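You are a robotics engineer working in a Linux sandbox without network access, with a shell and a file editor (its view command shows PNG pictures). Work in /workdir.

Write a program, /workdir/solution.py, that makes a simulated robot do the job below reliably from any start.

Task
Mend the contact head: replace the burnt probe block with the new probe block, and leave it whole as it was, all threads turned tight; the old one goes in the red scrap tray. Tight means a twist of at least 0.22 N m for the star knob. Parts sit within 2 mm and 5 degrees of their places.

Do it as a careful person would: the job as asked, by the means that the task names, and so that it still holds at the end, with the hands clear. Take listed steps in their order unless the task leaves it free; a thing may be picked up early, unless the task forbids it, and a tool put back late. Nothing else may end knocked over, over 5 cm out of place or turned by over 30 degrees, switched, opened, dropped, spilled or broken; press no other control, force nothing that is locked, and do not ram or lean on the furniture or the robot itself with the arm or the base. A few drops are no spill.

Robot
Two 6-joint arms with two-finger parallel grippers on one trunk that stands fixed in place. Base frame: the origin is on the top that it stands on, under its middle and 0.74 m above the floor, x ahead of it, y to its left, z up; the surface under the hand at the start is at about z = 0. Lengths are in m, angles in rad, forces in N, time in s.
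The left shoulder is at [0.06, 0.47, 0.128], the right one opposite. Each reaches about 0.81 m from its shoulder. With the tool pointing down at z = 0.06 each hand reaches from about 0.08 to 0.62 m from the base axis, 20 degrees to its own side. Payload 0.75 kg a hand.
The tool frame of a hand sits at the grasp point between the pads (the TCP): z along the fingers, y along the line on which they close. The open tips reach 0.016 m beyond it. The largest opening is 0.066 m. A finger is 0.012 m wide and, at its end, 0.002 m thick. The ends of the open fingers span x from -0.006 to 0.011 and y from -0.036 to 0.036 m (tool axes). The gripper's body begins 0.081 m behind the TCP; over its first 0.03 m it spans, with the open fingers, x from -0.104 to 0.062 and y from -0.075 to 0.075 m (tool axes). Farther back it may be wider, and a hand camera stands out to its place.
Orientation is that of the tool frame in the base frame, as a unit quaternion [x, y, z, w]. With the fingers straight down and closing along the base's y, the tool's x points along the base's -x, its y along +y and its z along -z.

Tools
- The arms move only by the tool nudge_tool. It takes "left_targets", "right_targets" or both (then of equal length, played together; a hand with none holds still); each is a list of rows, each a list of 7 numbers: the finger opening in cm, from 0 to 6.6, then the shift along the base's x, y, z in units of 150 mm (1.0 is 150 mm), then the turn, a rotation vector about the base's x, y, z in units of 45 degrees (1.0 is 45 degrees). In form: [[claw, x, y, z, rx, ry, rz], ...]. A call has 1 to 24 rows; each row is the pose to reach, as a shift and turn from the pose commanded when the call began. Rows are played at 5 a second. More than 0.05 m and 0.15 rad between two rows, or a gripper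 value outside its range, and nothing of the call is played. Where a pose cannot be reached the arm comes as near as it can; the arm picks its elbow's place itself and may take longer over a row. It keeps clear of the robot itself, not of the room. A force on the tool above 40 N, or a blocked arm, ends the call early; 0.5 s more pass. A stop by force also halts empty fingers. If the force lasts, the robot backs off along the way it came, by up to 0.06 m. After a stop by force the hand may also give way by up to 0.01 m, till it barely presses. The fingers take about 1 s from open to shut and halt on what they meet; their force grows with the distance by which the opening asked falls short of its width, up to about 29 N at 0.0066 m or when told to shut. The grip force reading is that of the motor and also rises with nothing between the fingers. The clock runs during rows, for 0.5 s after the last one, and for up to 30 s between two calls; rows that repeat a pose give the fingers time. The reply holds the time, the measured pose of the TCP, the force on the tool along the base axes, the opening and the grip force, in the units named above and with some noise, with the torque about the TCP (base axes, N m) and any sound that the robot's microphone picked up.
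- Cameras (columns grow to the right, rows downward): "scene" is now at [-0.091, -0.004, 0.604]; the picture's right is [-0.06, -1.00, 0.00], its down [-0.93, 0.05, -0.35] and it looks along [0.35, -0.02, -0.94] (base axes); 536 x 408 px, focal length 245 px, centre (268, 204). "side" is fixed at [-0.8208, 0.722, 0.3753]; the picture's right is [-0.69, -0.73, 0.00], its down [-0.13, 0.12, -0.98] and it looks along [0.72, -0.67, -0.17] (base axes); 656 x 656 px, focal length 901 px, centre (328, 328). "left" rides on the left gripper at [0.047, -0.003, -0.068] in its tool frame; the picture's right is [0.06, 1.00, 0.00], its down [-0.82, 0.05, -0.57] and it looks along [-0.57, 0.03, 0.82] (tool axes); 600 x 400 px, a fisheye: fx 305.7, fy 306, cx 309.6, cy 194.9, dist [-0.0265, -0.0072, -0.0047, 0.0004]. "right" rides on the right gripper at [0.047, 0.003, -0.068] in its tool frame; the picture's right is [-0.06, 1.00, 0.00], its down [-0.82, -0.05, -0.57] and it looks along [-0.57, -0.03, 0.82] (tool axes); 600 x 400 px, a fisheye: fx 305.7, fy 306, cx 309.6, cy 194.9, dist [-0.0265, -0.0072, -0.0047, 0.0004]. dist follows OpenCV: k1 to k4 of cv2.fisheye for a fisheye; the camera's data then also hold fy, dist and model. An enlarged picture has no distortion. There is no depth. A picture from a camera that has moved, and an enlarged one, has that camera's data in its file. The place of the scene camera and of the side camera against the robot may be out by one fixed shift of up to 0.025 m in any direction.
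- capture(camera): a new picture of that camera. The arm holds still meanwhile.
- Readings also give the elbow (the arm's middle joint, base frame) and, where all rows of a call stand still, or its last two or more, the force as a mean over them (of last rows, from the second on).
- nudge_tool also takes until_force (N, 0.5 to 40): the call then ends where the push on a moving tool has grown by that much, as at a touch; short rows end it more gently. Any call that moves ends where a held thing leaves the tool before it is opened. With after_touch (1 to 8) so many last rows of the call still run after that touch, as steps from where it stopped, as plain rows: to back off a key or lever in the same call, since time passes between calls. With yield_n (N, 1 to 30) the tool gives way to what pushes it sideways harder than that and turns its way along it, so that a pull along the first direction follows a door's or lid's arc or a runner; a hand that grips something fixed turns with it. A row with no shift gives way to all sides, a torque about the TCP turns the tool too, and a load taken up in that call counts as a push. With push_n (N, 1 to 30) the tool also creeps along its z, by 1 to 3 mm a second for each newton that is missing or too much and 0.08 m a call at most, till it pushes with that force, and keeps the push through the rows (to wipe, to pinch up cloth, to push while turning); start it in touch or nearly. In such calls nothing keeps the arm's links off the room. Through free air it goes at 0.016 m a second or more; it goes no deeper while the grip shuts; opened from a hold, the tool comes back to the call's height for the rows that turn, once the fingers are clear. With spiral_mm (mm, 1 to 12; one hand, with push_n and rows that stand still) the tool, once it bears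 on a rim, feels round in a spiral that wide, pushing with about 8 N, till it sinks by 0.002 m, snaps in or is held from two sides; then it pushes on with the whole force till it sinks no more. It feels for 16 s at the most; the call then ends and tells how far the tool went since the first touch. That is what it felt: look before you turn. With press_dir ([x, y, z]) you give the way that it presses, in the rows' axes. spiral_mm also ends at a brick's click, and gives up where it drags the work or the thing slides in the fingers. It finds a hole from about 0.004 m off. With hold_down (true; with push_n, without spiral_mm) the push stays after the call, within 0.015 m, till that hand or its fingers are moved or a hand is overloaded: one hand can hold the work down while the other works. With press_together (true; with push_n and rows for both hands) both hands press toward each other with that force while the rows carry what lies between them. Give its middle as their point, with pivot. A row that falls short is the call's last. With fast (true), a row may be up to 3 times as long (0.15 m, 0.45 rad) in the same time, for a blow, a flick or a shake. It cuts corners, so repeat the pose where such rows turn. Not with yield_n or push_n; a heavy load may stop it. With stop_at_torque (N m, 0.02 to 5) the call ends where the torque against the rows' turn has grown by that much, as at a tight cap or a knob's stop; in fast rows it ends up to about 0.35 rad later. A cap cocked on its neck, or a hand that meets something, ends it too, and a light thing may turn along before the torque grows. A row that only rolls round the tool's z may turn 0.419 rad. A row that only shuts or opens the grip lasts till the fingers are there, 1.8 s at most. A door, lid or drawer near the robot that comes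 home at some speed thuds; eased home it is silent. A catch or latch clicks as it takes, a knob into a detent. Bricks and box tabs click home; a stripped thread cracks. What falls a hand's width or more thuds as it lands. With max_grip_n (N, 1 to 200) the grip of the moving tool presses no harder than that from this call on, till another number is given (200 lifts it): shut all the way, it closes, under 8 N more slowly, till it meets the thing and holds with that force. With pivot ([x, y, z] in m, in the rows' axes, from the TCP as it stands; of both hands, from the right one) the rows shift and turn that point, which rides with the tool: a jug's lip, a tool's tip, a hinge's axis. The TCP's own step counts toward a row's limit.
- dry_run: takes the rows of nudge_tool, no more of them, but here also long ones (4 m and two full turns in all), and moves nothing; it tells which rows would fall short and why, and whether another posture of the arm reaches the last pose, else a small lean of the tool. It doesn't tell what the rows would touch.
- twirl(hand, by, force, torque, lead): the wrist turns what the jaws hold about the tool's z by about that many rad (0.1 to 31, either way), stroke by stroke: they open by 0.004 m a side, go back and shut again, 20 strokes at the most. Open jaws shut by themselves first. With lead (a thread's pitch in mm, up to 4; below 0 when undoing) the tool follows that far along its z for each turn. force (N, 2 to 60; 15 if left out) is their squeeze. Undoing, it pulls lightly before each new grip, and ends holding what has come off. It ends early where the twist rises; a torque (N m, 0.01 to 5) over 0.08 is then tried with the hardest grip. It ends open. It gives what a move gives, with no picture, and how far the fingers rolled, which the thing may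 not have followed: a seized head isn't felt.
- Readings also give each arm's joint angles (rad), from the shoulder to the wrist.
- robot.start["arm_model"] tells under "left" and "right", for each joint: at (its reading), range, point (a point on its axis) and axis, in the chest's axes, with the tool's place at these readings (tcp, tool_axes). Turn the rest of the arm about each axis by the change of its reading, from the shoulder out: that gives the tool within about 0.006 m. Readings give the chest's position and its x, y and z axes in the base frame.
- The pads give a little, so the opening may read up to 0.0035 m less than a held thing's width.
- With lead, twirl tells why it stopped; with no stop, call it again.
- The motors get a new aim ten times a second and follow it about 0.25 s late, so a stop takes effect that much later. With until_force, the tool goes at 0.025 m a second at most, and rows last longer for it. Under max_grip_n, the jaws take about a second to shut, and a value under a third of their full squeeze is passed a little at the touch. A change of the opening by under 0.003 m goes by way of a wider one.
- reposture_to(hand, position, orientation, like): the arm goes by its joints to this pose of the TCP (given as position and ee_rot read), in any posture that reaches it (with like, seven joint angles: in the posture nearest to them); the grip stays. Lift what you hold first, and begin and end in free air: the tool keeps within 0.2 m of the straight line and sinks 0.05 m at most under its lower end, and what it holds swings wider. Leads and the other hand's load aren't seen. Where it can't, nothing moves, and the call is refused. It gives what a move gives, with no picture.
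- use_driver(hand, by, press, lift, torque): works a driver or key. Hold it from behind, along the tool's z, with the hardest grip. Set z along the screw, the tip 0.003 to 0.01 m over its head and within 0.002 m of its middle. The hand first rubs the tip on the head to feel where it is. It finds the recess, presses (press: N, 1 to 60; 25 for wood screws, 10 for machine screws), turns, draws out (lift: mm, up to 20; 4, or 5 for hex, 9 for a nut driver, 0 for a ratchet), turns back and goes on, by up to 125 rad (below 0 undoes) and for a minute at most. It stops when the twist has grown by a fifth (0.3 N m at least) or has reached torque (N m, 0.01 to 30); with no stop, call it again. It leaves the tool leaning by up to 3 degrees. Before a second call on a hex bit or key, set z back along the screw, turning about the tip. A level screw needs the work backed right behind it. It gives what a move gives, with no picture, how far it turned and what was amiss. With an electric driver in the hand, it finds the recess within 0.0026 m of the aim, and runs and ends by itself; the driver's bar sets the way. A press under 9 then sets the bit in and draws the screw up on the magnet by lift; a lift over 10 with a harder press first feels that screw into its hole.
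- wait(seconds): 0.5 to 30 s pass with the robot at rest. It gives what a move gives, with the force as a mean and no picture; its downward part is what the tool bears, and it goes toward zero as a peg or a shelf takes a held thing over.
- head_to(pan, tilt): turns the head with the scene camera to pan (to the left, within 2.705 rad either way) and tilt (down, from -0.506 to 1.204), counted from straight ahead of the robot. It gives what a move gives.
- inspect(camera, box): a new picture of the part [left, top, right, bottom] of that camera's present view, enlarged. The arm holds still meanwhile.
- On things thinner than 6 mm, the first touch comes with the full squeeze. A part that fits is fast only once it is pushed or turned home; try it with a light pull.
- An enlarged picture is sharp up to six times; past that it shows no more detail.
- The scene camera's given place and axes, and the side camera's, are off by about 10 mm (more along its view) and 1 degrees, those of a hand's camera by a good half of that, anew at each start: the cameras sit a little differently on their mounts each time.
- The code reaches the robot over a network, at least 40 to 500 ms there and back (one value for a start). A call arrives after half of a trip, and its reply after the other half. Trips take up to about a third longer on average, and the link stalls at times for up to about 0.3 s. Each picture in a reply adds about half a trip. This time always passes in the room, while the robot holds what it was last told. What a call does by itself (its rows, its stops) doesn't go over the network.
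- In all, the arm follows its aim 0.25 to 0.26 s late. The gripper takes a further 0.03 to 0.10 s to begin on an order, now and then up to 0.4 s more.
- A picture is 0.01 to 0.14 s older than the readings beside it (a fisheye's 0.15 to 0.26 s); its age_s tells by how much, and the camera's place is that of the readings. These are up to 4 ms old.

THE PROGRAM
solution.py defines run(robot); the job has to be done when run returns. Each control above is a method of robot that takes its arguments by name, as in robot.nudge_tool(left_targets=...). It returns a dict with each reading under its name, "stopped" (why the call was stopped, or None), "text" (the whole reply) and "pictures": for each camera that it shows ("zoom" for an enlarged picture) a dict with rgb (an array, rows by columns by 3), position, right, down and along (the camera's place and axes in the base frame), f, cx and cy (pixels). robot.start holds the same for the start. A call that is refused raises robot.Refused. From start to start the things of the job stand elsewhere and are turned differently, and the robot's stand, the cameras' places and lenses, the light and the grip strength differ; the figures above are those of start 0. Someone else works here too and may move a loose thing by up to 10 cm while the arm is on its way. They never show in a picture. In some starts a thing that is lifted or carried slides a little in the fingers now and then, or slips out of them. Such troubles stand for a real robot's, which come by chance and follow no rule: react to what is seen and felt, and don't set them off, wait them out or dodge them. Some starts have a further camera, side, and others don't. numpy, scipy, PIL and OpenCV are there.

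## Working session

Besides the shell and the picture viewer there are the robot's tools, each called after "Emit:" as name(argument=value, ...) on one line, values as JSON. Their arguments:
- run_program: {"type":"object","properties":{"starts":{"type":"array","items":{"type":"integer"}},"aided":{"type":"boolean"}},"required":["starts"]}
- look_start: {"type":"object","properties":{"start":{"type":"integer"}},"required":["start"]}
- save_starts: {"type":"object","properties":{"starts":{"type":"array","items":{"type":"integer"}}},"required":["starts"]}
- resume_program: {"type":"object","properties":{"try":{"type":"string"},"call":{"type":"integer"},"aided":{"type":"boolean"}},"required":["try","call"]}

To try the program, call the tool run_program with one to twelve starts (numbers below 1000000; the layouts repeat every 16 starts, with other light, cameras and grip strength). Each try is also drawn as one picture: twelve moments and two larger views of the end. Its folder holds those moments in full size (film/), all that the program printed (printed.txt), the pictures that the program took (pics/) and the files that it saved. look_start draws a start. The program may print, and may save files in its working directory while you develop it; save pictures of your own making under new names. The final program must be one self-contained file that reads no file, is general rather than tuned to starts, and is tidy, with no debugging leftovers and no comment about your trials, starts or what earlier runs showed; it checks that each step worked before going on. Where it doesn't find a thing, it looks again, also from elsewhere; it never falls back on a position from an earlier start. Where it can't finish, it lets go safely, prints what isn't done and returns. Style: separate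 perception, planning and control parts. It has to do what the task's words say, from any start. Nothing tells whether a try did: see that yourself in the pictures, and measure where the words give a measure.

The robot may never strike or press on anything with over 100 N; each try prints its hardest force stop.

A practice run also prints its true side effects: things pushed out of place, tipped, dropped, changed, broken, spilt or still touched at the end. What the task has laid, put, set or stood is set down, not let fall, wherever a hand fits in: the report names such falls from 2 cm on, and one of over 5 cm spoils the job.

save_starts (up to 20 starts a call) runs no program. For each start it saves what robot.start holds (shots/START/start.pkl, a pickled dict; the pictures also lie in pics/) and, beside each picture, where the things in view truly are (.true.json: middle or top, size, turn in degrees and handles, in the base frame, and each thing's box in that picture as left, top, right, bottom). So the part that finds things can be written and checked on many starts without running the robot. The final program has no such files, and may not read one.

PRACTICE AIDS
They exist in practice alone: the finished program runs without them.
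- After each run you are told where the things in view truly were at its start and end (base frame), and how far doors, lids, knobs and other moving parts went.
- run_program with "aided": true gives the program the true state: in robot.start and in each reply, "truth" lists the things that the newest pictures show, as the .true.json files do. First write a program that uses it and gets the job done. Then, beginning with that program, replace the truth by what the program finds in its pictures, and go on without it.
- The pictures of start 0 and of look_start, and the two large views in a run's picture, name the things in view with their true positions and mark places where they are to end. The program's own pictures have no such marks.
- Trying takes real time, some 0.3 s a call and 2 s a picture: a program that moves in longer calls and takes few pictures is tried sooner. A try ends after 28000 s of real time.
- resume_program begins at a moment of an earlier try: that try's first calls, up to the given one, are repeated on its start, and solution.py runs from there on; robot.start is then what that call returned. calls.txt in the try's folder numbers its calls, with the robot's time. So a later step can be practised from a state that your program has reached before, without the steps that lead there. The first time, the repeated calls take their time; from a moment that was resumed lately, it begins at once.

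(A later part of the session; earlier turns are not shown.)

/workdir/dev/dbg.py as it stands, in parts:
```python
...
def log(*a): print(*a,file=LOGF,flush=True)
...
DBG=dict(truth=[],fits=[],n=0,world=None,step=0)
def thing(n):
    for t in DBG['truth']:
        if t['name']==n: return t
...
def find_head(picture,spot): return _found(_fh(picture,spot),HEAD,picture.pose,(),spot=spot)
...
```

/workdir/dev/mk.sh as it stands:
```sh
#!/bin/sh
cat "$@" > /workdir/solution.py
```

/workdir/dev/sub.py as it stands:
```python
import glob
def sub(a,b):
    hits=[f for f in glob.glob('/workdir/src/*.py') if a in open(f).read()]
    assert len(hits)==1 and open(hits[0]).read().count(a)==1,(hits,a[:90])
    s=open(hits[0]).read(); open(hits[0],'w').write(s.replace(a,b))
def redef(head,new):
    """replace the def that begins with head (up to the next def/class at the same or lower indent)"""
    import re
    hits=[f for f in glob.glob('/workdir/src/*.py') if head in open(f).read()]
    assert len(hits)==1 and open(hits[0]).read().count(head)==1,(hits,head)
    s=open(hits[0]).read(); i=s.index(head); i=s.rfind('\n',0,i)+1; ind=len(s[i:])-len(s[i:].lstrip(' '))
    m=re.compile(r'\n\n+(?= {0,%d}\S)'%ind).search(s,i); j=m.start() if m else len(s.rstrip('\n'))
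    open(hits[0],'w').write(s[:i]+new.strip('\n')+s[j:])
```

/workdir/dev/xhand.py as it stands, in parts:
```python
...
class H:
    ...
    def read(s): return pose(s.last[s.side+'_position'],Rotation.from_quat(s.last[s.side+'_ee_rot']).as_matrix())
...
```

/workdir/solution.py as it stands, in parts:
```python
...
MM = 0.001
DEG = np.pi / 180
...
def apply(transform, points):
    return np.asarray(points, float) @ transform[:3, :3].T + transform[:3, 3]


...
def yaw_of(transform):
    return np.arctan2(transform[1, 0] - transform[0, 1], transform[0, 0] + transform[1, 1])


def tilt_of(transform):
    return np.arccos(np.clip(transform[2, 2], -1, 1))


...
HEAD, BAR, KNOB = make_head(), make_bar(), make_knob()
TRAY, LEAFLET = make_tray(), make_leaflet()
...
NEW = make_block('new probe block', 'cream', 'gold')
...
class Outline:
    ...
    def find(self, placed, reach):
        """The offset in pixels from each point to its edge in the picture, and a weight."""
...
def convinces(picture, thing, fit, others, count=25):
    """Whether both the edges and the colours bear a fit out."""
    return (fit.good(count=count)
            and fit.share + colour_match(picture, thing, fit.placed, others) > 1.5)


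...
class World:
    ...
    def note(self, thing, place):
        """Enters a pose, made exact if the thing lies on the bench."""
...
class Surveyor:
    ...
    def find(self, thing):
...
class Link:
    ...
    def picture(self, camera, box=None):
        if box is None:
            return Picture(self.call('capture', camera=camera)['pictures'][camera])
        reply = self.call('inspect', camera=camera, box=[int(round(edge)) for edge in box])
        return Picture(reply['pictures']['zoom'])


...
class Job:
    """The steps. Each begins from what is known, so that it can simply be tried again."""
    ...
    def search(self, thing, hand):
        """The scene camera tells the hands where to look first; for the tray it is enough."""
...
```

```bash
cd /workdir && sed -n 961,985p solution.py; cat src/e_search.py src/f_find.py; ls runs/046_start116/pics | head -12; cat dev/pv.py
```

```text
    def find(self, thing):
        overview = self.link.picture('scene')
        camera = self.askew @ overview.pose
        for spot in likely_spots(overview, camera, thing, self.world.seen_from(camera, thing), 5):
            picture = self.enlarged(overview, spot, thing.radius + 0.04)
            near = self.askew @ picture.pose
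            others = self.world.seen_from(near, thing)
            fit = find_loose(picture, near, thing, spot, others)
            if convinces(picture, thing, fit, others, 45):
                self.world.note(thing, near @ fit.placed)
                return True
        return False


class Tracker:
    """What the pictures of one hand tell: where its tool truly is and how it holds its load.

    The true pose differs from the reading by `offset` and by the turn `skew` about the
    TCP. Both change slowly with the arm's posture, so their `doubt` grows as it moves.
    """

    def __init__(self, world):
        self.world = world
        self.read, self.opening, self.read_when_seen = None, 0.0, None
        self.offset, self.skew = np.zeros(3), np.eye(3)


def search_shape(picture, members, guesses, shifts, blur, others=(), keep=3):
    """The best of all guesses, each moved by all shifts (vectors in the camera's frame).

    Edges count up to about `blur` (metres) from where they belong. Gives (score, pose)
    pairs, at most one for each guess and neighbourhood, the best first.
    """
    distance = max(np.mean([guess[2, 3] for guess in guesses]), 0.05)
    reach = max(blur * picture.focal / distance, 1.5)
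    tone = cv2.GaussianBlur(tones(picture.smooth), (0, 0), reach / 2)
    size = np.array(tone.shape[1::-1])
    found = []
    for guess in guesses:
        outline = Outline(picture, members, guess, others)
        if len(outline.points) < 12:
            continue
        some = slice(None, None, max(1, len(outline.points) // 110))
        pixels = picture.project(apply(guess, outline.points[some])[None] + shifts[:, None])
        before, after = (np.clip(pixels + k * reach * outline.normals[some] + 0.5, 0, size - 1)
                         .astype(int) for k in (-1, 1))
        change = tone[after[..., 1], after[..., 0]] - tone[before[..., 1], before[..., 0]]
        amount = np.maximum((change * outline.contrast[some]).sum(2), 0)
        agreement = amount / (np.linalg.norm(change, axis=2) + 1e-6)
        likeness = np.minimum(amount / outline.strength[some], 1) * agreement ** 2
        scores = (likeness * picture.holds(pixels, 0)).mean(1)
        for _ in range(keep):
            best = scores.argmax()
            found.append((scores[best], pose(shifts[best]) @ guess))
            scores[np.linalg.norm(shifts - shifts[best], axis=1) < 3 * blur] = 0
    return sorted(found, key=lambda pair: -pair[0])[:keep]


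def best_fit(picture, members, starts, doubt, others=(), guess=None):
    """The best of the fits from several starts, held to `guess` or else to each start."""
    fits = [fit_shape(picture, members, start if guess is None else guess, doubt, others,
                      start=start) for start in starts]
    return max(fits, key=lambda fit: fit.merit, default=Fit(np.eye(4)))


def locate(picture, thing, guess, doubt, others=()):
    """Fits a thing near `guess`; where that fails, searches as far as `doubt` allows."""
    looks = thing.looks if inverse(guess)[2, 3] > thing.size[2] else [thing]
    fits = [fit_shape(picture, alone(look), guess, doubt, others) for look in looks]
    if not max(fits, key=lambda fit: fit.merit).good(0.75):
        variances, axes = np.linalg.eigh(doubt[:3, :3])
        reaches = np.clip(3 * np.sqrt(variances[1:]), 6 * MM, 60 * MM)
        blur = max(reaches.max() / 14, 1.5 * MM)
        shifts = grid(guess[:3, :3] @ axes[:, 1:], reaches, blur)
        variances, axes = np.linalg.eigh(doubt[3:, 3:])
        count = int(min(2.5 * np.sqrt(variances[2]), 30 * DEG) / (5 * DEG))
        guesses = [turned_about(guess, thing.middle, axes[:, 2] * k * 5 * DEG)
                   for k in range(-count, count + 1)]
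        for look in looks:
            found = search_shape(picture, alone(look), guesses, shifts, blur, others)
            fits.append(best_fit(picture, alone(look), [start for _, start in found], doubt,
                                 others, guess))
    return max(fits, key=lambda fit: fit.merit)


def colour_match(picture, thing, placed, others):
    """In what share of the thing's patch the picture has its colours and not the backdrop's.

    Gives 0 if too little of the thing would be in view.
    """
    corners = picture.project(apply(placed, thing.corners))
    pixels = np.stack(np.meshgrid(*np.linspace(corners.min(0), corners.max(0), 24).T), axis=-1)
    tone, pixels = tones(picture.colours(pixels)).reshape(-1, 3), pixels.reshape(-1, 2)
    depth, stuff = cast_into([(thing, placed)], picture.rays(pixels))
    other_depth, other_stuff = cast_into(others, picture.rays(pixels))
    other = np.linalg.norm(tone - STUFF_TONES[other_stuff], axis=1)
    misses = np.linalg.norm(tone - SHADED_TONES[:, :, None], axis=3).min(0)
    own = misses[stuff, np.arange(len(tone))]
    right = (own < other) & (own <= misses[thing.stuffs].min(0))
    shown = (depth < other_depth) & picture.holds(pixels)
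    return right[shown].mean() if shown.sum() > 0.2 * np.isfinite(depth).sum() else 0.0


def convinces(picture, thing, fit, others, count=25):
    """Whether both the edges and the colours bear a fit out."""
    return (fit.good(count=count)
            and fit.share + colour_match(picture, thing, fit.placed, others) > 1.5)


def shows_countersinks(picture, placed):
    """Whether the bar's face in view has rings round its holes, as only its underside has."""
    rings = [[(x, y, 12) for hole in BAR_HOLES for x, y in disc(0, hole, radius, 24)]
             for radius in (5.2, 6.1, 7.0)]
    tone = tones(picture.colours(picture.project(apply(placed, np.array(rings) * MM))))
    at_rim, beyond = np.median(np.linalg.norm(np.diff(tone, axis=0), axis=2), axis=1)
    return at_rim - beyond > 0.08


# ======================================================================================
# Perception: finding things whose place isn't known
# ======================================================================================

BENCH_CELL = 3 * MM
BENCH_CELLS = np.stack(np.meshgrid(np.arange(-0.12, 0.52, BENCH_CELL),
                                   np.arange(-0.66, 0.66, BENCH_CELL), [0.015]), -1)[:, :, 0]


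def bench_tones(picture, camera, points):
    """The tones at a two-dimensional array of points, as if the light were the usual one.

    Also gives which of the points are in the picture.
    """
    seen = apply(inverse(camera), points)
    pixels = picture.project(seen)
    inside = picture.holds(pixels) & (seen[..., 2] > 0.02)
    tone = tones(picture.colours(np.clip(pixels, -10, 5000)))
    teal = inside & (tone[..., 1] < -0.2)
    if teal.sum() > 30:
        tone = tone + STUFF_TONES[BENCH] - np.median(tone[teal], axis=0)
    return tone, inside


def bench_area(tone, inside):
    """Which cells lie within the convex outline of all that has the bench's hue."""
    alike = inside & (np.linalg.norm((tone - STUFF_TONES[BENCH])[..., 1:], axis=2) < 0.2)
    cells = cv2.findNonZero(cv2.erode(np.uint8(alike), np.ones((3, 3))))
    area = np.zeros(inside.shape, np.uint8)
    return area if cells is None else cv2.fillConvexPoly(area, cv2.convexHull(cells), 1)


def likely_spots(picture, camera, thing, others, count):
    """Places on the bench with a patch of the thing's colour and size, the likeliest first."""
    tone, inside = bench_tones(picture, camera, BENCH_CELLS)
    wanted = STUFF_TONES[thing.stuff]
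    leeway = max(0.16, 0.25 * norm(wanted[1:]))
    like = np.exp(-0.5 * (((tone - wanted) / [0.35, leeway, leeway]) ** 2).sum(2))
    like = np.float32(like * bench_area(tone, inside))
    covers = [(body, place) for body, place in others
              if body.stuff in (thing.stuff, LEAFLET.stuff, HIDDEN)]
    some = like > 0.05
    like[some] *= np.isinf(cast_into(covers, apply(inverse(camera), BENCH_CELLS[some]))[0])
    size = 0.8 * np.sqrt(np.prod(thing.size[:2])) / BENCH_CELL
    score = cv2.GaussianBlur(like, (0, 0), 0.35 * size) - 1.2 * cv2.GaussianBlur(like, (0, 0), size)
    peaks = (score >= cv2.dilate(score, np.ones((int(size) | 1,) * 2))) & (score > 0.05)
    return list(BENCH_CELLS[peaks][np.argsort(-score[peaks])][:count])


def resting(thing, middle, yaw, side=np.eye(3)):
    """The thing lying on the bench, rolled by `side`, with its middle over a point."""
    place = pose(rotation=turn([0, 0, yaw]) @ side)
    place[:2, 3] = np.asarray(middle)[:2] - apply(place, thing.middle)[:2]
    place[2, 3] = -apply(place, thing.corners)[:, 2].min()
    return place


def recognise(picture, camera, members, places, reach, blur, doubt, others):
    """Searches round the given poses in the base frame, and gives the best fit."""
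    back = inverse(camera)
    found = search_shape(picture, members, [back @ place for place in places],
                         grid(back, (reach, reach), blur), blur, others, keep=6)
    starts = [start for _, start in found]
    thing = members[0][0]
    if starts and thing.period > np.pi and thing is not LEAFLET:
        starts.append(turned_about(starts[0], thing.middle, (0, 0, np.pi)))
    fit = best_fit(picture, members, starts, doubt, others)
    if fit.good(0.3) and not fit.good(0.85):
        starts = [pose(shift) @ fit.placed for shift in grid(back, (1.5 * blur,) * 2, 1.5 * blur)]
        fit = best_fit(picture, members, starts, doubt, others)
    return fit


def find_head(picture, spot):
    """The assembled head near a spot, by a camera whose own pose is only roughly known."""
    members = alone(HEAD) + [(part, part.seat) for part in (BURNT, BAR, KNOB)]
    places = [resting(HEAD, spot, yaw * DEG) for yaw in range(0, 360, 10)]
    return recognise(picture, picture.pose, members, places, 80 * MM, 5 * MM,
                     spread(20, 20, 20, 1, 1, 10), ())


def find_leaflet(picture):
    places = [upright((0.36, 0, 0), yaw * DEG) for yaw in range(-36, 37, 6)]
    return recognise(picture, picture.pose, alone(LEAFLET), places, 0.3, 12 * MM,
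                     spread(20, 20, 15, 1, 1, 6), ())


def floors_behind(camera, spot, radius, others):
    """The heights of what a thing in the direction of a spot may rest on."""
    points = spot + grid(np.eye(3), (radius, radius), radius / 3)
    depth = np.minimum(cast_into(others, apply(inverse(camera), points))[0], 10)
    heights = np.maximum(camera[2, 3] + depth * (points[:, 2] - camera[2, 3]), 0)
    heights, floors = heights[heights < 0.08], []
    while len(heights) and len(floors) < 3:
        alike = np.abs(heights - heights[:, None]) < 8 * MM
        most = alike[alike.sum(1).argmax()]
        floors.append(np.median(heights[most]))
        heights = heights[~most]
    return floors or [0.0]


def find_loose(picture, camera, thing, spot, others):
    """A loose thing in the direction of a spot, on whatever is there and any side up."""
    eye, sight = camera[:3, 3], spot - camera[:3, 3]
    floors = [0.0] if thing is TRAY else floors_behind(camera, spot, 0.5 * thing.radius, others)

    def hypothesis(up, yaw, floor):
        place = raised(resting(thing, (0, 0), yaw, turn(turn_onto(up, UP))), floor)
        height = apply(place, thing.middle)[2]
        return pose((eye + sight * (height - eye[2]) / sight[2]) * [1, 1, 0]) @ place

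    def attempts(look, ups, tilt):
        attitudes = [(up, yaw * DEG) for up in ups for yaw in range(0, 360, 15)
                     if yaw * DEG < thing.period - 1e-6 or abs(up[2]) < 1]
        return [recognise(picture, camera, alone(look),
                          [hypothesis(up, yaw, floor) for up, yaw in attitudes],
                          0.35 * thing.radius + 6 * MM, 0.06 * thing.radius,
                          spread(10, 10, 6, tilt, tilt, 15), others)
                for floor in floors if attitudes]

    def worth(fit):
        return fit.count and fit.merit * (0.2 + colour_match(picture, thing, fit.placed, others))

    tumbled = [up for up in thing.ups if up[2] < 1]
    fits = [fit for look in thing.looks for fit in attempts(look, [UP], 8 if tumbled else 1)]
    fits += attempts(thing, [up for up in tumbled if np.abs(up).max() == 1], 15)
    if not max(fits, key=worth).good(0.9):
        fits += attempts(thing, [up for up in tumbled if np.abs(up).max() < 1], 15)
    return max(fits, key=worth)
000_left.json
000_left.png
000_right.json
000_right.png
000_scene.json
000_scene.png
000_side.json
000_side.png
007_scene.json
007_scene.png
008_zoom.json
008_zoom.png
# pv.py run:call ... -> raw pictures
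exec(open('/workdir/dev/common.py').read())
ims=[]
for spec in sys.argv[1:]:
    run,n=spec.split(':') if ':' in spec else (run,spec)
    im=cv2.imread(picmap(run)[int(n)]); s=520/im.shape[1]; im=cv2.resize(im,None,fx=s,fy=s); cv2.putText(im,spec,(5,20),0,0.6,(0,255,255),2); ims.append(im)
mont(ims,'/tmp/m.png',3,1)
```

```bash
cd /workdir && ls runs/046_start116/pics | grep png | head -10; python3 - <<'E'
import cv2,numpy as np,glob
fs=sorted(glob.glob('/workdir/runs/046_start116/pics/*.png'))[4:10]
ims=[]
for f in fs:
    im=cv2.imread(f); s=min(520/im.shape[1],420/im.shape[0]); im=cv2.resize(im,None,fx=s,fy=s); c=np.zeros((420,520,3),np.uint8); c[:im.shape[0],:im.shape[1]]=im; cv2.putText(c,f.split('/')[-1],(5,20),0,0.6,(0,255,255),2); ims.append(c)
cv2.imwrite('/tmp/m.png',np.vstack([np.hstack(ims[:3]),np.hstack(ims[3:])]))
E
```

```text
000_left.png
000_right.png
000_scene.png
000_side.png
007_scene.png
008_zoom.png
009_scene.png
010_zoom.png
011_scene.png
012_zoom.png
```

View /tmp/m.png

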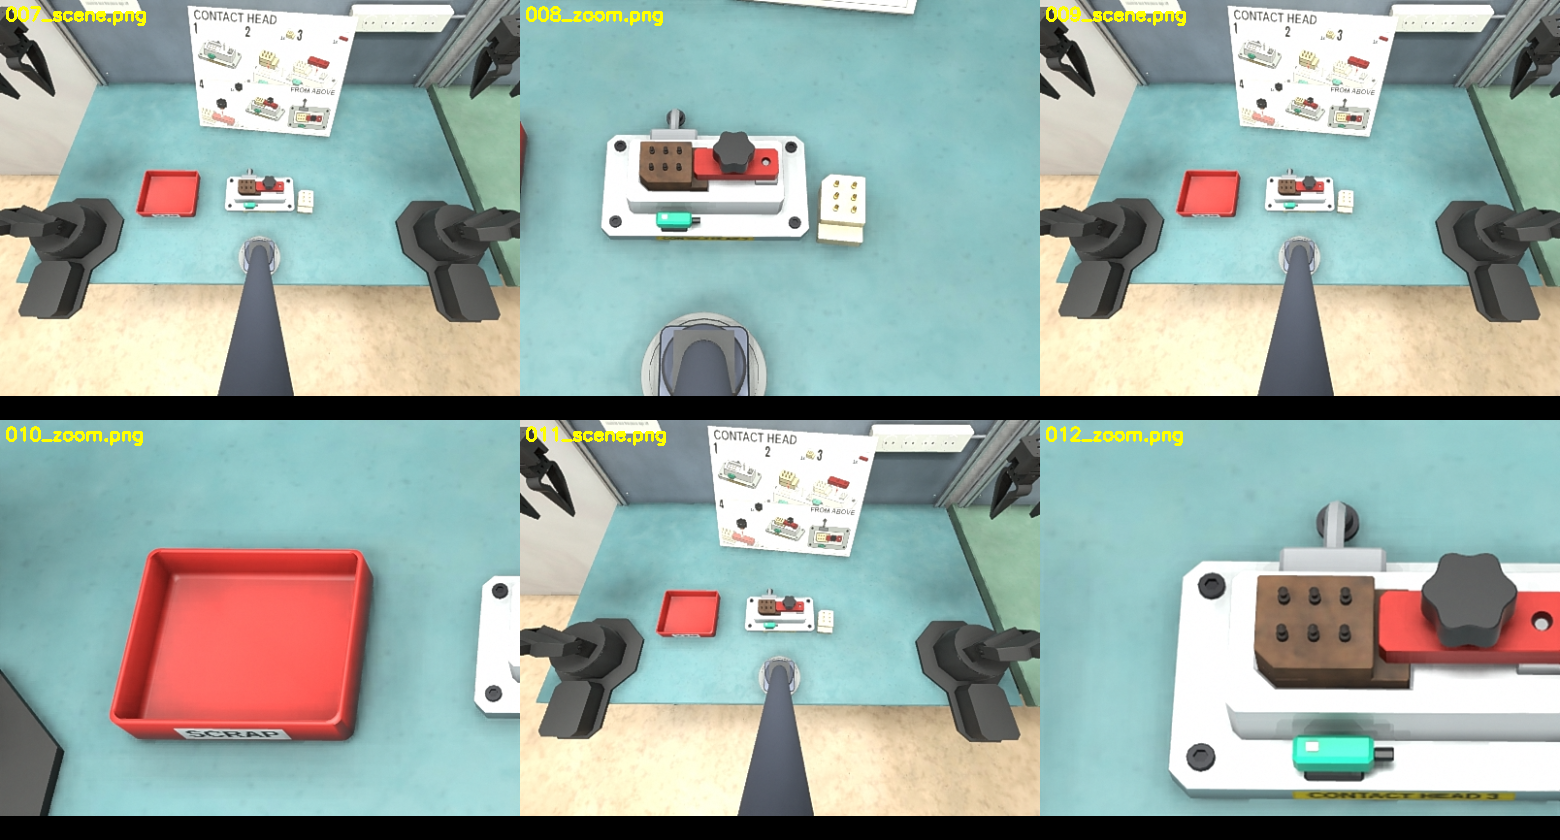

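```bash
cd /workdir && python3 - <<'E'
exec(open('/workdir/dev/sub.py').read())
sub('''    def find(self, thing):
        overview = self.link.picture('scene')
''','''    def find(self, thing):
        """Gives whether a thing was found. Unless it was lost, it has to lie on the bench."""
        overview = self.link.picture('scene')
''')
sub('''            if convinces(picture, thing, fit, others, 45):
                self.world.note(thing, near @ fit.placed)
                return True
''','''            aloft = apply(near @ fit.placed, thing.corners)[:, 2].min() > 20 * MM
            if aloft and thing not in self.world.traces:
                continue
            if convinces(picture, thing, fit, others, 45):
                self.world.note(thing, near @ fit.placed)
                return True
''')
E
cat > dev/first.py <<'E'

# ---- dev only: the first search alone
def run(robot):
    job=Job(robot); DBG['truth']=robot.start.get('truth',[]); job.find_head()
    for th in (TRAY,NEW):
        n=DBG['n']; ok=job.surveyor.find(th); P=job.world.poses.get(th)
        if th is NEW: print('new',ok,'spots',DBG['n']-n-1,ok and '%s y%d t%d'%((apply(P,th.middle)*1e3).round(),yaw_of(P)/DEG,tilt_of(P)/DEG),'head',(job.world.poses[HEAD][:2,3]*1e3).round(),'leaflet',LEAFLET in job.world.poses)
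        elif not ok: print('NO TRAY')
E
dev/mk.sh src/*.py dev/dbg.py dev/first.py; python3 -m py_compile solution.py
for d in runs/0{2,3,4}*_*; do [ -f $d/log.txt ] || continue; python3 - $d <<'E'
import sys,re
L=open(sys.argv[1]+'/log.txt').read().split('\n')
for i,l in enumerate(L):
    if 'DROP star knob' in l:
        land=next((re.search(r'true (\[.*?\] y\S+ t\d+)',x).group(1) for x in L[i:] if 'recognise star' in x and 'true [' in x),None)
        print(sys.argv[1][5:],re.search(r'at (\[.*?\])',l).group(1),'land',land)
E
done
```

```text
026_start32 [  -2.8 -112.4  101.7] land [ 165. -179.   16.] y-109 t90
026_start35 [ 33.3 -94.4  55.8] land [ 176. -136.   13.] y-121 t0
026_start36 [120.1 -29.7 101.3] land [286. -25.  16.] y-121 t90
026_start36 [119.2 -92.   44.7] land [ 250. -259.   16.] y93 t90
026_start37 [119.7 -31.2  87.4] land [267. -96.  13.] y-125 t0
027_start38 [ 86.6 -18.9  95.1] land [ 297. -100.   13.] y-158 t0
027_start39 [-18.3 -89.8 101.5] land [  79. -326.   16.] y80 t90
027_start40 [ 59.6 -15.6 100.4] land [324. -32.  13.] y158 t0
027_start41 [  0.2 -90.  100. ] land [ 257. -367.   15.] y-47 t54
027_start41 [  69.6 -215.6   58.1] land [ 216. -360.   13.] y152 t180
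027_start44 [ 72.3 -18.4 101.7] land [349. -28.  16.] y-75 t90
027_start45 [-19.1 -90.7  59.9] land [ 103. -137.   13.] y-116 t0
027_start46 [ 0. -0. 96.] land [ 190. -107.   73.] y-121 t0
028_start40 [ 48.7 -11.6 102.4] land [ 345. -128.   15.] y-153 t53
028_start41 [ -0.2 -89.4 101.4] land [ 306. -395.   13.] y-121 t180
028_start42 [ -12.7 -112.9   50.7] land [ 119. -184.   13.] y62 t180
028_start44 [ 59.9 -15.5  88.1] land [341.  64.  15.] y99 t54
028_start45 [-18.1 -88.   60.1] land [ 105. -131.   13.] y-120 t0
028_start46 [ 0. -0. 96.] land [ 185. -110.   73.] y-121 t0
029_start40 [ 47.7 -11.8  88.7] land [ 366. -126.   13.] y-155 t180
029_start40 [123.2 -91.8  67.4] land [ 254. -154.   15.] y101 t53
029_start41 [  0.5 -89.7  87.2] land [ 145. -238.   16.] y-118 t90
029_start44 [ 60.  -16.2  87.1] land [288. -84.  13.] y129 t180
029_start44 [ 87.1 -46.2  68. ] land [ 285. -101.   15.] y57 t54
029_start47 [ -9.4 -22.4  87.7] land [130. -74.  80.] y-131 t0
029_start48 [ -14.  -135.1  101.6] land [ 169. -184.   13.] y-121 t0
029_start48 [ 0. -0. 96.] land [ 182. -103.   73.] y-121 t0
029_start49 [   3.6 -110.4   96. ] land [ 132. -206.   13.] y-118 t0
029_start50 [-10.3 -89.5 101.2] land [ 182. -415.   13.] y-99 t180
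030_start41 [  0.6 -89.9 100.4] land [  30. -297.   13.] y-74 t180
030_start41 [-109.9 -201.5   67.4] land [  45. -145.   16.] y130 t90
030_start47 [ -9.6 -22.8 100.1] land [130. -74.  80.] y-137 t0
030_start49 [  -5.4 -114.    50.3] land [ 120. -211.   13.] y-147 t0
030_start51 [  33.7 -106.8  101.2] land [ 179. -399.   13.] y121 t180
030_start51 [   2.7 -213.3   66.7] land [ 129. -162.   16.] y-2 t90
030_start52 [24.4 -5.3 87.7] land [246. -32.  15.] y60 t43
030_start54 [ 51.7 -12.6  96.2] land [ 286. -138.   13.] y33 t180
030_start55 [ -8.5 -67.  100.7] land [ 174. -108.   73.] y-126 t0
037_start104 [27.8 -6.2 96.1] land [345. -54.  15.] y-49 t53
037_start72 [ 80.8 -17.5  96.1] land [260.  24.  15.] y20 t53
037_start73 [  -0.7 -112.4  102.1] land [ 294. -223.   16.] y-29 t90
037_start74 [ -1.1 -67.2 102.1] land [ 121. -376.   13.] y-99 t180
046_start110 [  5.6 -45.4  78.3] land [ 195. -225.   13.] y-58 t180
046_start111 [-29.3 -67.4 101.4] land [-294. -466. -724.] y145 t90
046_start114 [ -1.7 -21.9  88.4] land [180. -74.  80.] y-140 t0
046_start114 [ -12.  -111.9   49.5] land [ 167. -207.   13.] y-180 t0
046_start115 [ 15.6 -44.8  88.3] land [  74. -301.   13.] y-51 t180
046_start116 [ 96.1 -23.6 103.1] land [311. -31.  16.] y-130 t90
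046_start116 [ 45.6 -87.4  50.8] land [248. -65.  16.] y-117 t90
046_start117 [ 80.  -18.4  95.7] land [290. -95.  13.] y-158 t0
```

Emit:
run_program(starts=[116,132,148,164,180,115,131,147,114,130,146,162], aided=true)

```text
start 116: the program ran to its end; ended at 41 s after 12 calls; force stops 0; side effects: none; picture: runs/047_start116/film.png
truly, at the start (base frame, m): new probe block middle [0.154, -0.125, 0.017], turned 175.0 degrees; clamp bar middle [0.18, -0.027, 0.054], turned -90.0 degrees; star knob middle [0.18, -0.024, 0.073], turned -90.0 degrees; burnt probe block middle [0.18, 0.028, 0.051], turned -90.0 degrees; scrap tray top [0.175, 0.25, 0.004], turned -90.0 degrees; leaflet middle [0.501, -0.021, 0.133], turned -96.0 degrees; red scrap tray middle [0.175, 0.25, 0.018], turned -90.0 degrees
truly, at the end (base frame, m): new probe block middle [0.154, -0.125, 0.017], turned 175.0 degrees; clamp bar middle [0.18, -0.027, 0.054], turned -90.0 degrees; star knob middle [0.18, -0.024, 0.073], turned -90.0 degrees; burnt probe block middle [0.18, 0.028, 0.051], turned -90.0 degrees; scrap tray top [0.175, 0.25, 0.004], turned -90.0 degrees; red scrap tray middle [0.175, 0.25, 0.018], turned -90.0 degrees
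new True spots 2 [ 163. -124.   17.] y-95 t0 head [189. -23.] leaflet True

start 132: the program ran to its end; ended at 15 s after 11 calls; force stops 0; side effects: none; picture: runs/047_start132/film.png
truly, at the start (base frame, m): new probe block middle [0.154, -0.125, 0.017], turned 175.0 degrees; clamp bar middle [0.18, -0.027, 0.054], turned -90.0 degrees; star knob middle [0.18, -0.024, 0.073], turned -90.0 degrees; burnt probe block middle [0.18, 0.028, 0.051], turned -90.0 degrees; scrap tray top [0.175, 0.25, 0.004], turned -90.0 degrees; leaflet middle [0.501, -0.021, 0.133], turned -96.0 degrees; red scrap tray middle [0.175, 0.25, 0.018], turned -90.0 degrees
truly, at the end (base frame, m): new probe block middle [0.154, -0.125, 0.017], turned 175.0 degrees; clamp bar middle [0.18, -0.027, 0.054], turned -90.0 degrees; star knob middle [0.18, -0.024, 0.073], turned -90.0 degrees; burnt probe block middle [0.18, 0.028, 0.051], turned -90.0 degrees; scrap tray top [0.175, 0.25, 0.004], turned -90.0 degrees; red scrap tray middle [0.175, 0.25, 0.018], turned -90.0 degrees
new True spots 1 [ 137. -124.   17.] y-95 t0 head [161. -22.] leaflet True

start 148: the program ran to its end; ended at 15 s after 11 calls; force stops 0; side effects: none; picture: runs/047_start148/film.png
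truly, at the start (base frame, m): new probe block middle [0.154, -0.125, 0.017], turned 175.0 degrees; clamp bar middle [0.18, -0.027, 0.054], turned -90.0 degrees; star knob middle [0.18, -0.024, 0.073], turned -90.0 degrees; burnt probe block middle [0.18, 0.028, 0.051], turned -90.0 degrees; scrap tray top [0.175, 0.25, 0.004], turned -90.0 degrees; leaflet middle [0.501, -0.021, 0.133], turned -96.0 degrees; red scrap tray middle [0.175, 0.25, 0.018], turned -90.0 degrees
truly, at the end (base frame, m): new probe block middle [0.154, -0.125, 0.017], turned 175.0 degrees; clamp bar middle [0.18, -0.027, 0.054], turned -90.0 degrees; star knob middle [0.18, -0.024, 0.073], turned -90.0 degrees; burnt probe block middle [0.18, 0.028, 0.051], turned -90.0 degrees; scrap tray top [0.175, 0.25, 0.004], turned -90.0 degrees; red scrap tray middle [0.175, 0.25, 0.018], turned -90.0 degrees
new True spots 1 [ 152. -123.   17.] y-94 t0 head [175. -20.] leaflet True

start 164: the program ran to its end; ended at 14 s after 11 calls; force stops 0; side effects: none; picture: runs/047_start164/film.png
truly, at the start (base frame, m): new probe block middle [0.154, -0.125, 0.017], turned 175.0 degrees; clamp bar middle [0.18, -0.027, 0.054], turned -90.0 degrees; star knob middle [0.18, -0.024, 0.073], turned -90.0 degrees; burnt probe block middle [0.18, 0.028, 0.051], turned -90.0 degrees; scrap tray top [0.175, 0.25, 0.004], turned -90.0 degrees; leaflet middle [0.501, -0.021, 0.133], turned -96.0 degrees; red scrap tray middle [0.175, 0.25, 0.018], turned -90.0 degrees
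truly, at the end (base frame, m): new probe block middle [0.154, -0.125, 0.017], turned 175.0 degrees; clamp bar middle [0.18, -0.027, 0.054], turned -90.0 degrees; star knob middle [0.18, -0.024, 0.073], turned -90.0 degrees; burnt probe block middle [0.18, 0.028, 0.051], turned -90.0 degrees; scrap tray top [0.175, 0.25, 0.004], turned -90.0 degrees; red scrap tray middle [0.175, 0.25, 0.018], turned -90.0 degrees
new True spots 1 [ 137. -133.   17.] y-94 t0 head [161. -30.] leaflet True

start 180: the program ran to its end; ended at 14 s after 11 calls; force stops 0; side effects: none; picture: runs/047_start180/film.png
truly, at the start (base frame, m): new probe block middle [0.154, -0.125, 0.017], turned 175.0 degrees; clamp bar middle [0.18, -0.027, 0.054], turned -90.0 degrees; star knob middle [0.18, -0.024, 0.073], turned -90.0 degrees; burnt probe block middle [0.18, 0.028, 0.051], turned -90.0 degrees; scrap tray top [0.175, 0.25, 0.004], turned -90.0 degrees; leaflet middle [0.501, -0.021, 0.133], turned -96.0 degrees; red scrap tray middle [0.175, 0.25, 0.018], turned -90.0 degrees
truly, at the end (base frame, m): new probe block middle [0.154, -0.125, 0.017], turned 175.0 degrees; clamp bar middle [0.18, -0.027, 0.054], turned -90.0 degrees; star knob middle [0.18, -0.024, 0.073], turned -90.0 degrees; burnt probe block middle [0.18, 0.028, 0.051], turned -90.0 degrees; scrap tray top [0.175, 0.25, 0.004], turned -90.0 degrees; red scrap tray middle [0.175, 0.25, 0.018], turned -90.0 degrees
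new True spots 1 [ 146. -128.   17.] y-95 t0 head [170. -26.] leaflet True

start 115: the program ran to its end; ended at 17 s after 11 calls; force stops 0; side effects: none; picture: runs/047_start115/film.png
truly, at the start (base frame, m): new probe block middle [0.067, -0.131, 0.017], turned -171.0 degrees; clamp bar middle [0.13, -0.027, 0.054], turned -90.0 degrees; star knob middle [0.13, -0.024, 0.073], turned -90.0 degrees; burnt probe block middle [0.13, 0.028, 0.051], turned -90.0 degrees; scrap tray top [0.125, 0.25, 0.004], turned -90.0 degrees; leaflet middle [0.346, -0.005, 0.133], turned -86.0 degrees; red scrap tray middle [0.125, 0.25, 0.018], turned -90.0 degrees
truly, at the end (base frame, m): new probe block middle [0.067, -0.131, 0.017], turned -171.0 degrees; clamp bar middle [0.13, -0.027, 0.054], turned -90.0 degrees; star knob middle [0.13, -0.024, 0.073], turned -90.0 degrees; burnt probe block middle [0.13, 0.028, 0.051], turned -90.0 degrees; scrap tray top [0.125, 0.25, 0.004], turned -90.0 degrees; red scrap tray middle [0.125, 0.25, 0.018], turned -90.0 degrees
new True spots 1 [  68. -136.   17.] y-81 t0 head [129. -29.] leaflet True

start 131: the program ran to its end; ended at 15 s after 11 calls; force stops 0; side effects: none; picture: runs/047_start131/film.png
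truly, at the start (base frame, m): new probe block middle [0.068, -0.131, 0.017], turned -171.0 degrees; clamp bar middle [0.13, -0.027, 0.054], turned -90.0 degrees; star knob middle [0.13, -0.024, 0.073], turned -90.0 degrees; burnt probe block middle [0.13, 0.028, 0.051], turned -90.0 degrees; scrap tray top [0.125, 0.25, 0.004], turned -90.0 degrees; leaflet middle [0.346, -0.005, 0.133], turned -86.0 degrees; red scrap tray middle [0.125, 0.25, 0.018], turned -90.0 degrees
truly, at the end (base frame, m): new probe block middle [0.068, -0.131, 0.017], turned -171.0 degrees; clamp bar middle [0.13, -0.027, 0.054], turned -90.0 degrees; star knob middle [0.13, -0.024, 0.073], turned -90.0 degrees; burnt probe block middle [0.13, 0.028, 0.051], turned -90.0 degrees; scrap tray top [0.125, 0.25, 0.004], turned -90.0 degrees; red scrap tray middle [0.125, 0.25, 0.018], turned -90.0 degrees
new True spots 1 [  58. -146.   17.] y-81 t0 head [120. -39.] leaflet True

start 147: the program ran to its end; ended at 14 s after 11 calls; force stops 0; side effects: none; picture: runs/047_start147/film.png
truly, at the start (base frame, m): new probe block middle [0.067, -0.131, 0.017], turned -171.0 degrees; clamp bar middle [0.13, -0.027, 0.054], turned -90.0 degrees; star knob middle [0.13, -0.024, 0.073], turned -90.0 degrees; burnt probe block middle [0.13, 0.028, 0.051], turned -90.0 degrees; scrap tray top [0.125, 0.25, 0.004], turned -90.0 degrees; leaflet middle [0.346, -0.005, 0.133], turned -86.0 degrees; red scrap tray middle [0.125, 0.25, 0.018], turned -90.0 degrees
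truly, at the end (base frame, m): new probe block middle [0.067, -0.131, 0.017], turned -171.0 degrees; clamp bar middle [0.13, -0.027, 0.054], turned -90.0 degrees; star knob middle [0.13, -0.024, 0.073], turned -90.0 degrees; burnt probe block middle [0.13, 0.028, 0.051], turned -90.0 degrees; scrap tray top [0.125, 0.25, 0.004], turned -90.0 degrees; red scrap tray middle [0.125, 0.25, 0.018], turned -90.0 degrees
new True spots 1 [  76. -124.   17.] y-81 t0 head [138. -17.] leaflet True

start 114: the program ran to its end; ended at 14 s after 11 calls; force stops 0; side effects: none; picture: runs/047_start114/film.png
truly, at the start (base frame, m): new probe block middle [0.269, -0.108, 0.017], turned 34.0 degrees; clamp bar middle [0.18, -0.077, 0.054], turned -90.0 degrees; star knob middle [0.18, -0.074, 0.073], turned -90.0 degrees; burnt probe block middle [0.18, -0.022, 0.051], turned -90.0 degrees; scrap tray top [0.175, 0.2, 0.004], turned -90.0 degrees; leaflet middle [0.45, 0.044, 0.133], turned -85.0 degrees; red scrap tray middle [0.175, 0.2, 0.018], turned -90.0 degrees
truly, at the end (base frame, m): new probe block middle [0.269, -0.108, 0.017], turned 34.0 degrees; clamp bar middle [0.18, -0.077, 0.054], turned -90.0 degrees; star knob middle [0.18, -0.074, 0.073], turned -90.0 degrees; burnt probe block middle [0.18, -0.022, 0.051], turned -90.0 degrees; scrap tray top [0.175, 0.2, 0.004], turned -90.0 degrees; red scrap tray middle [0.175, 0.2, 0.018], turned -90.0 degrees
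new True spots 1 [ 291. -101.   17.] y124 t0 head [199. -66.] leaflet True

start 130: the program ran to its end; ended at 14 s after 11 calls; force stops 0; side effects: none; picture: runs/047_start130/film.png
truly, at the start (base frame, m): new probe block middle [0.269, -0.108, 0.017], turned 34.0 degrees; clamp bar middle [0.18, -0.077, 0.054], turned -90.0 degrees; star knob middle [0.18, -0.074, 0.073], turned -90.0 degrees; burnt probe block middle [0.18, -0.022, 0.051], turned -90.0 degrees; scrap tray top [0.175, 0.2, 0.004], turned -90.0 degrees; leaflet middle [0.45, 0.044, 0.133], turned -85.0 degrees; red scrap tray middle [0.175, 0.2, 0.018], turned -90.0 degrees
truly, at the end (base frame, m): new probe block middle [0.269, -0.108, 0.017], turned 34.0 degrees; clamp bar middle [0.18, -0.077, 0.054], turned -90.0 degrees; star knob middle [0.18, -0.074, 0.073], turned -90.0 degrees; burnt probe block middle [0.18, -0.022, 0.051], turned -90.0 degrees; scrap tray top [0.175, 0.2, 0.004], turned -90.0 degrees; red scrap tray middle [0.175, 0.2, 0.018], turned -90.0 degrees
new True spots 1 [272. -97.  17.] y125 t0 head [179. -63.] leaflet True

start 146: the program ran to its end; ended at 16 s after 11 calls; force stops 0; side effects: none; picture: runs/047_start146/film.png
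truly, at the start (base frame, m): new probe block middle [0.269, -0.108, 0.017], turned 34.0 degrees; clamp bar middle [0.18, -0.077, 0.054], turned -90.0 degrees; star knob middle [0.18, -0.074, 0.073], turned -90.0 degrees; burnt probe block middle [0.18, -0.022, 0.051], turned -90.0 degrees; scrap tray top [0.175, 0.2, 0.004], turned -90.0 degrees; leaflet middle [0.45, 0.044, 0.133], turned -85.0 degrees; red scrap tray middle [0.175, 0.2, 0.018], turned -90.0 degrees
truly, at the end (base frame, m): new probe block middle [0.269, -0.108, 0.017], turned 34.0 degrees; clamp bar middle [0.18, -0.077, 0.054], turned -90.0 degrees; star knob middle [0.18, -0.074, 0.073], turned -90.0 degrees; burnt probe block middle [0.18, -0.022, 0.051], turned -90.0 degrees; scrap tray top [0.175, 0.2, 0.004], turned -90.0 degrees; red scrap tray middle [0.175, 0.2, 0.018], turned -90.0 degrees
new True spots 1 [ 280. -109.   17.] y123 t0 head [188. -73.] leaflet True

start 162: the program ran to its end; ended at 16 s after 11 calls; force stops 0; side effects: none; picture: runs/047_start162/film.png
truly, at the start (base frame, m): new probe block middle [0.269, -0.108, 0.017], turned 34.0 degrees; clamp bar middle [0.18, -0.077, 0.054], turned -90.0 degrees; star knob middle [0.18, -0.074, 0.073], turned -90.0 degrees; burnt probe block middle [0.18, -0.022, 0.051], turned -90.0 degrees; scrap tray top [0.175, 0.2, 0.004], turned -90.0 degrees; leaflet middle [0.449, 0.044, 0.133], turned -85.0 degrees; red scrap tray middle [0.175, 0.2, 0.018], turned -90.0 degrees
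truly, at the end (base frame, m): new probe block middle [0.269, -0.108, 0.017], turned 34.0 degrees; clamp bar middle [0.18, -0.077, 0.054], turned -90.0 degrees; star knob middle [0.18, -0.074, 0.073], turned -90.0 degrees; burnt probe block middle [0.18, -0.022, 0.051], turned -90.0 degrees; scrap tray top [0.175, 0.2, 0.004], turned -90.0 degrees; red scrap tray middle [0.175, 0.2, 0.018], turned -90.0 degrees
new True spots 1 [ 274. -103.   17.] y124 t0 head [181. -68.] leaflet True
```

```bash
cd /workdir && dev/mk.sh src/*.py && python3 -m py_compile solution.py && awk 'length>100' solution.py | wc -l && (python3 -m pyflakes solution.py 2>&1 | head -5); grep -nE "truth|open\(|pickle|DBG|start[0-9]" solution.py; diff old/solution_041.py solution.py; cp solution.py old/solution_048.py; rm -rf old/src_v5; cp -r src old/src_v5; md5sum solution.py
```

```text
0
python3.13: No module named pyflakes
961a962
>         """Gives whether a thing was found. Unless it was lost, it has to lie on the bench."""
968a970,972
>             aloft = apply(near @ fit.placed, thing.corners)[:, 2].min() > 20 * MM
>             if aloft and thing not in self.world.traces:
>                 continue
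1329a1334
> JOINT_FRICTION = 13  # N by which the force reading may change while the hand moves freely
1451c1456,1459
<         """Feels its way to the goal along `way`. Gives whether something bars it first."""
---
>         """Feels its way to the goal along `way`. Gives whether something bars it first.
> 
>         The push must grow by `press` while the hand stands, and by more while it still moves.
>         """
1460,1462c1468,1469
<             if before - left() > min(step, before) / 2:
<                 free.append(self.push(way))
<             elif self.push(way) > np.median(free) + press:
---
>             moved = before - left() > min(step, before) / 2
>             if self.push(way) > np.median(free) + press + JOINT_FRICTION * moved:
1463a1471,1472
>             if moved:
>                 free.append(self.push(way))
9f2c0915783a8caf15a7c3f7ffb67786  solution.py
```

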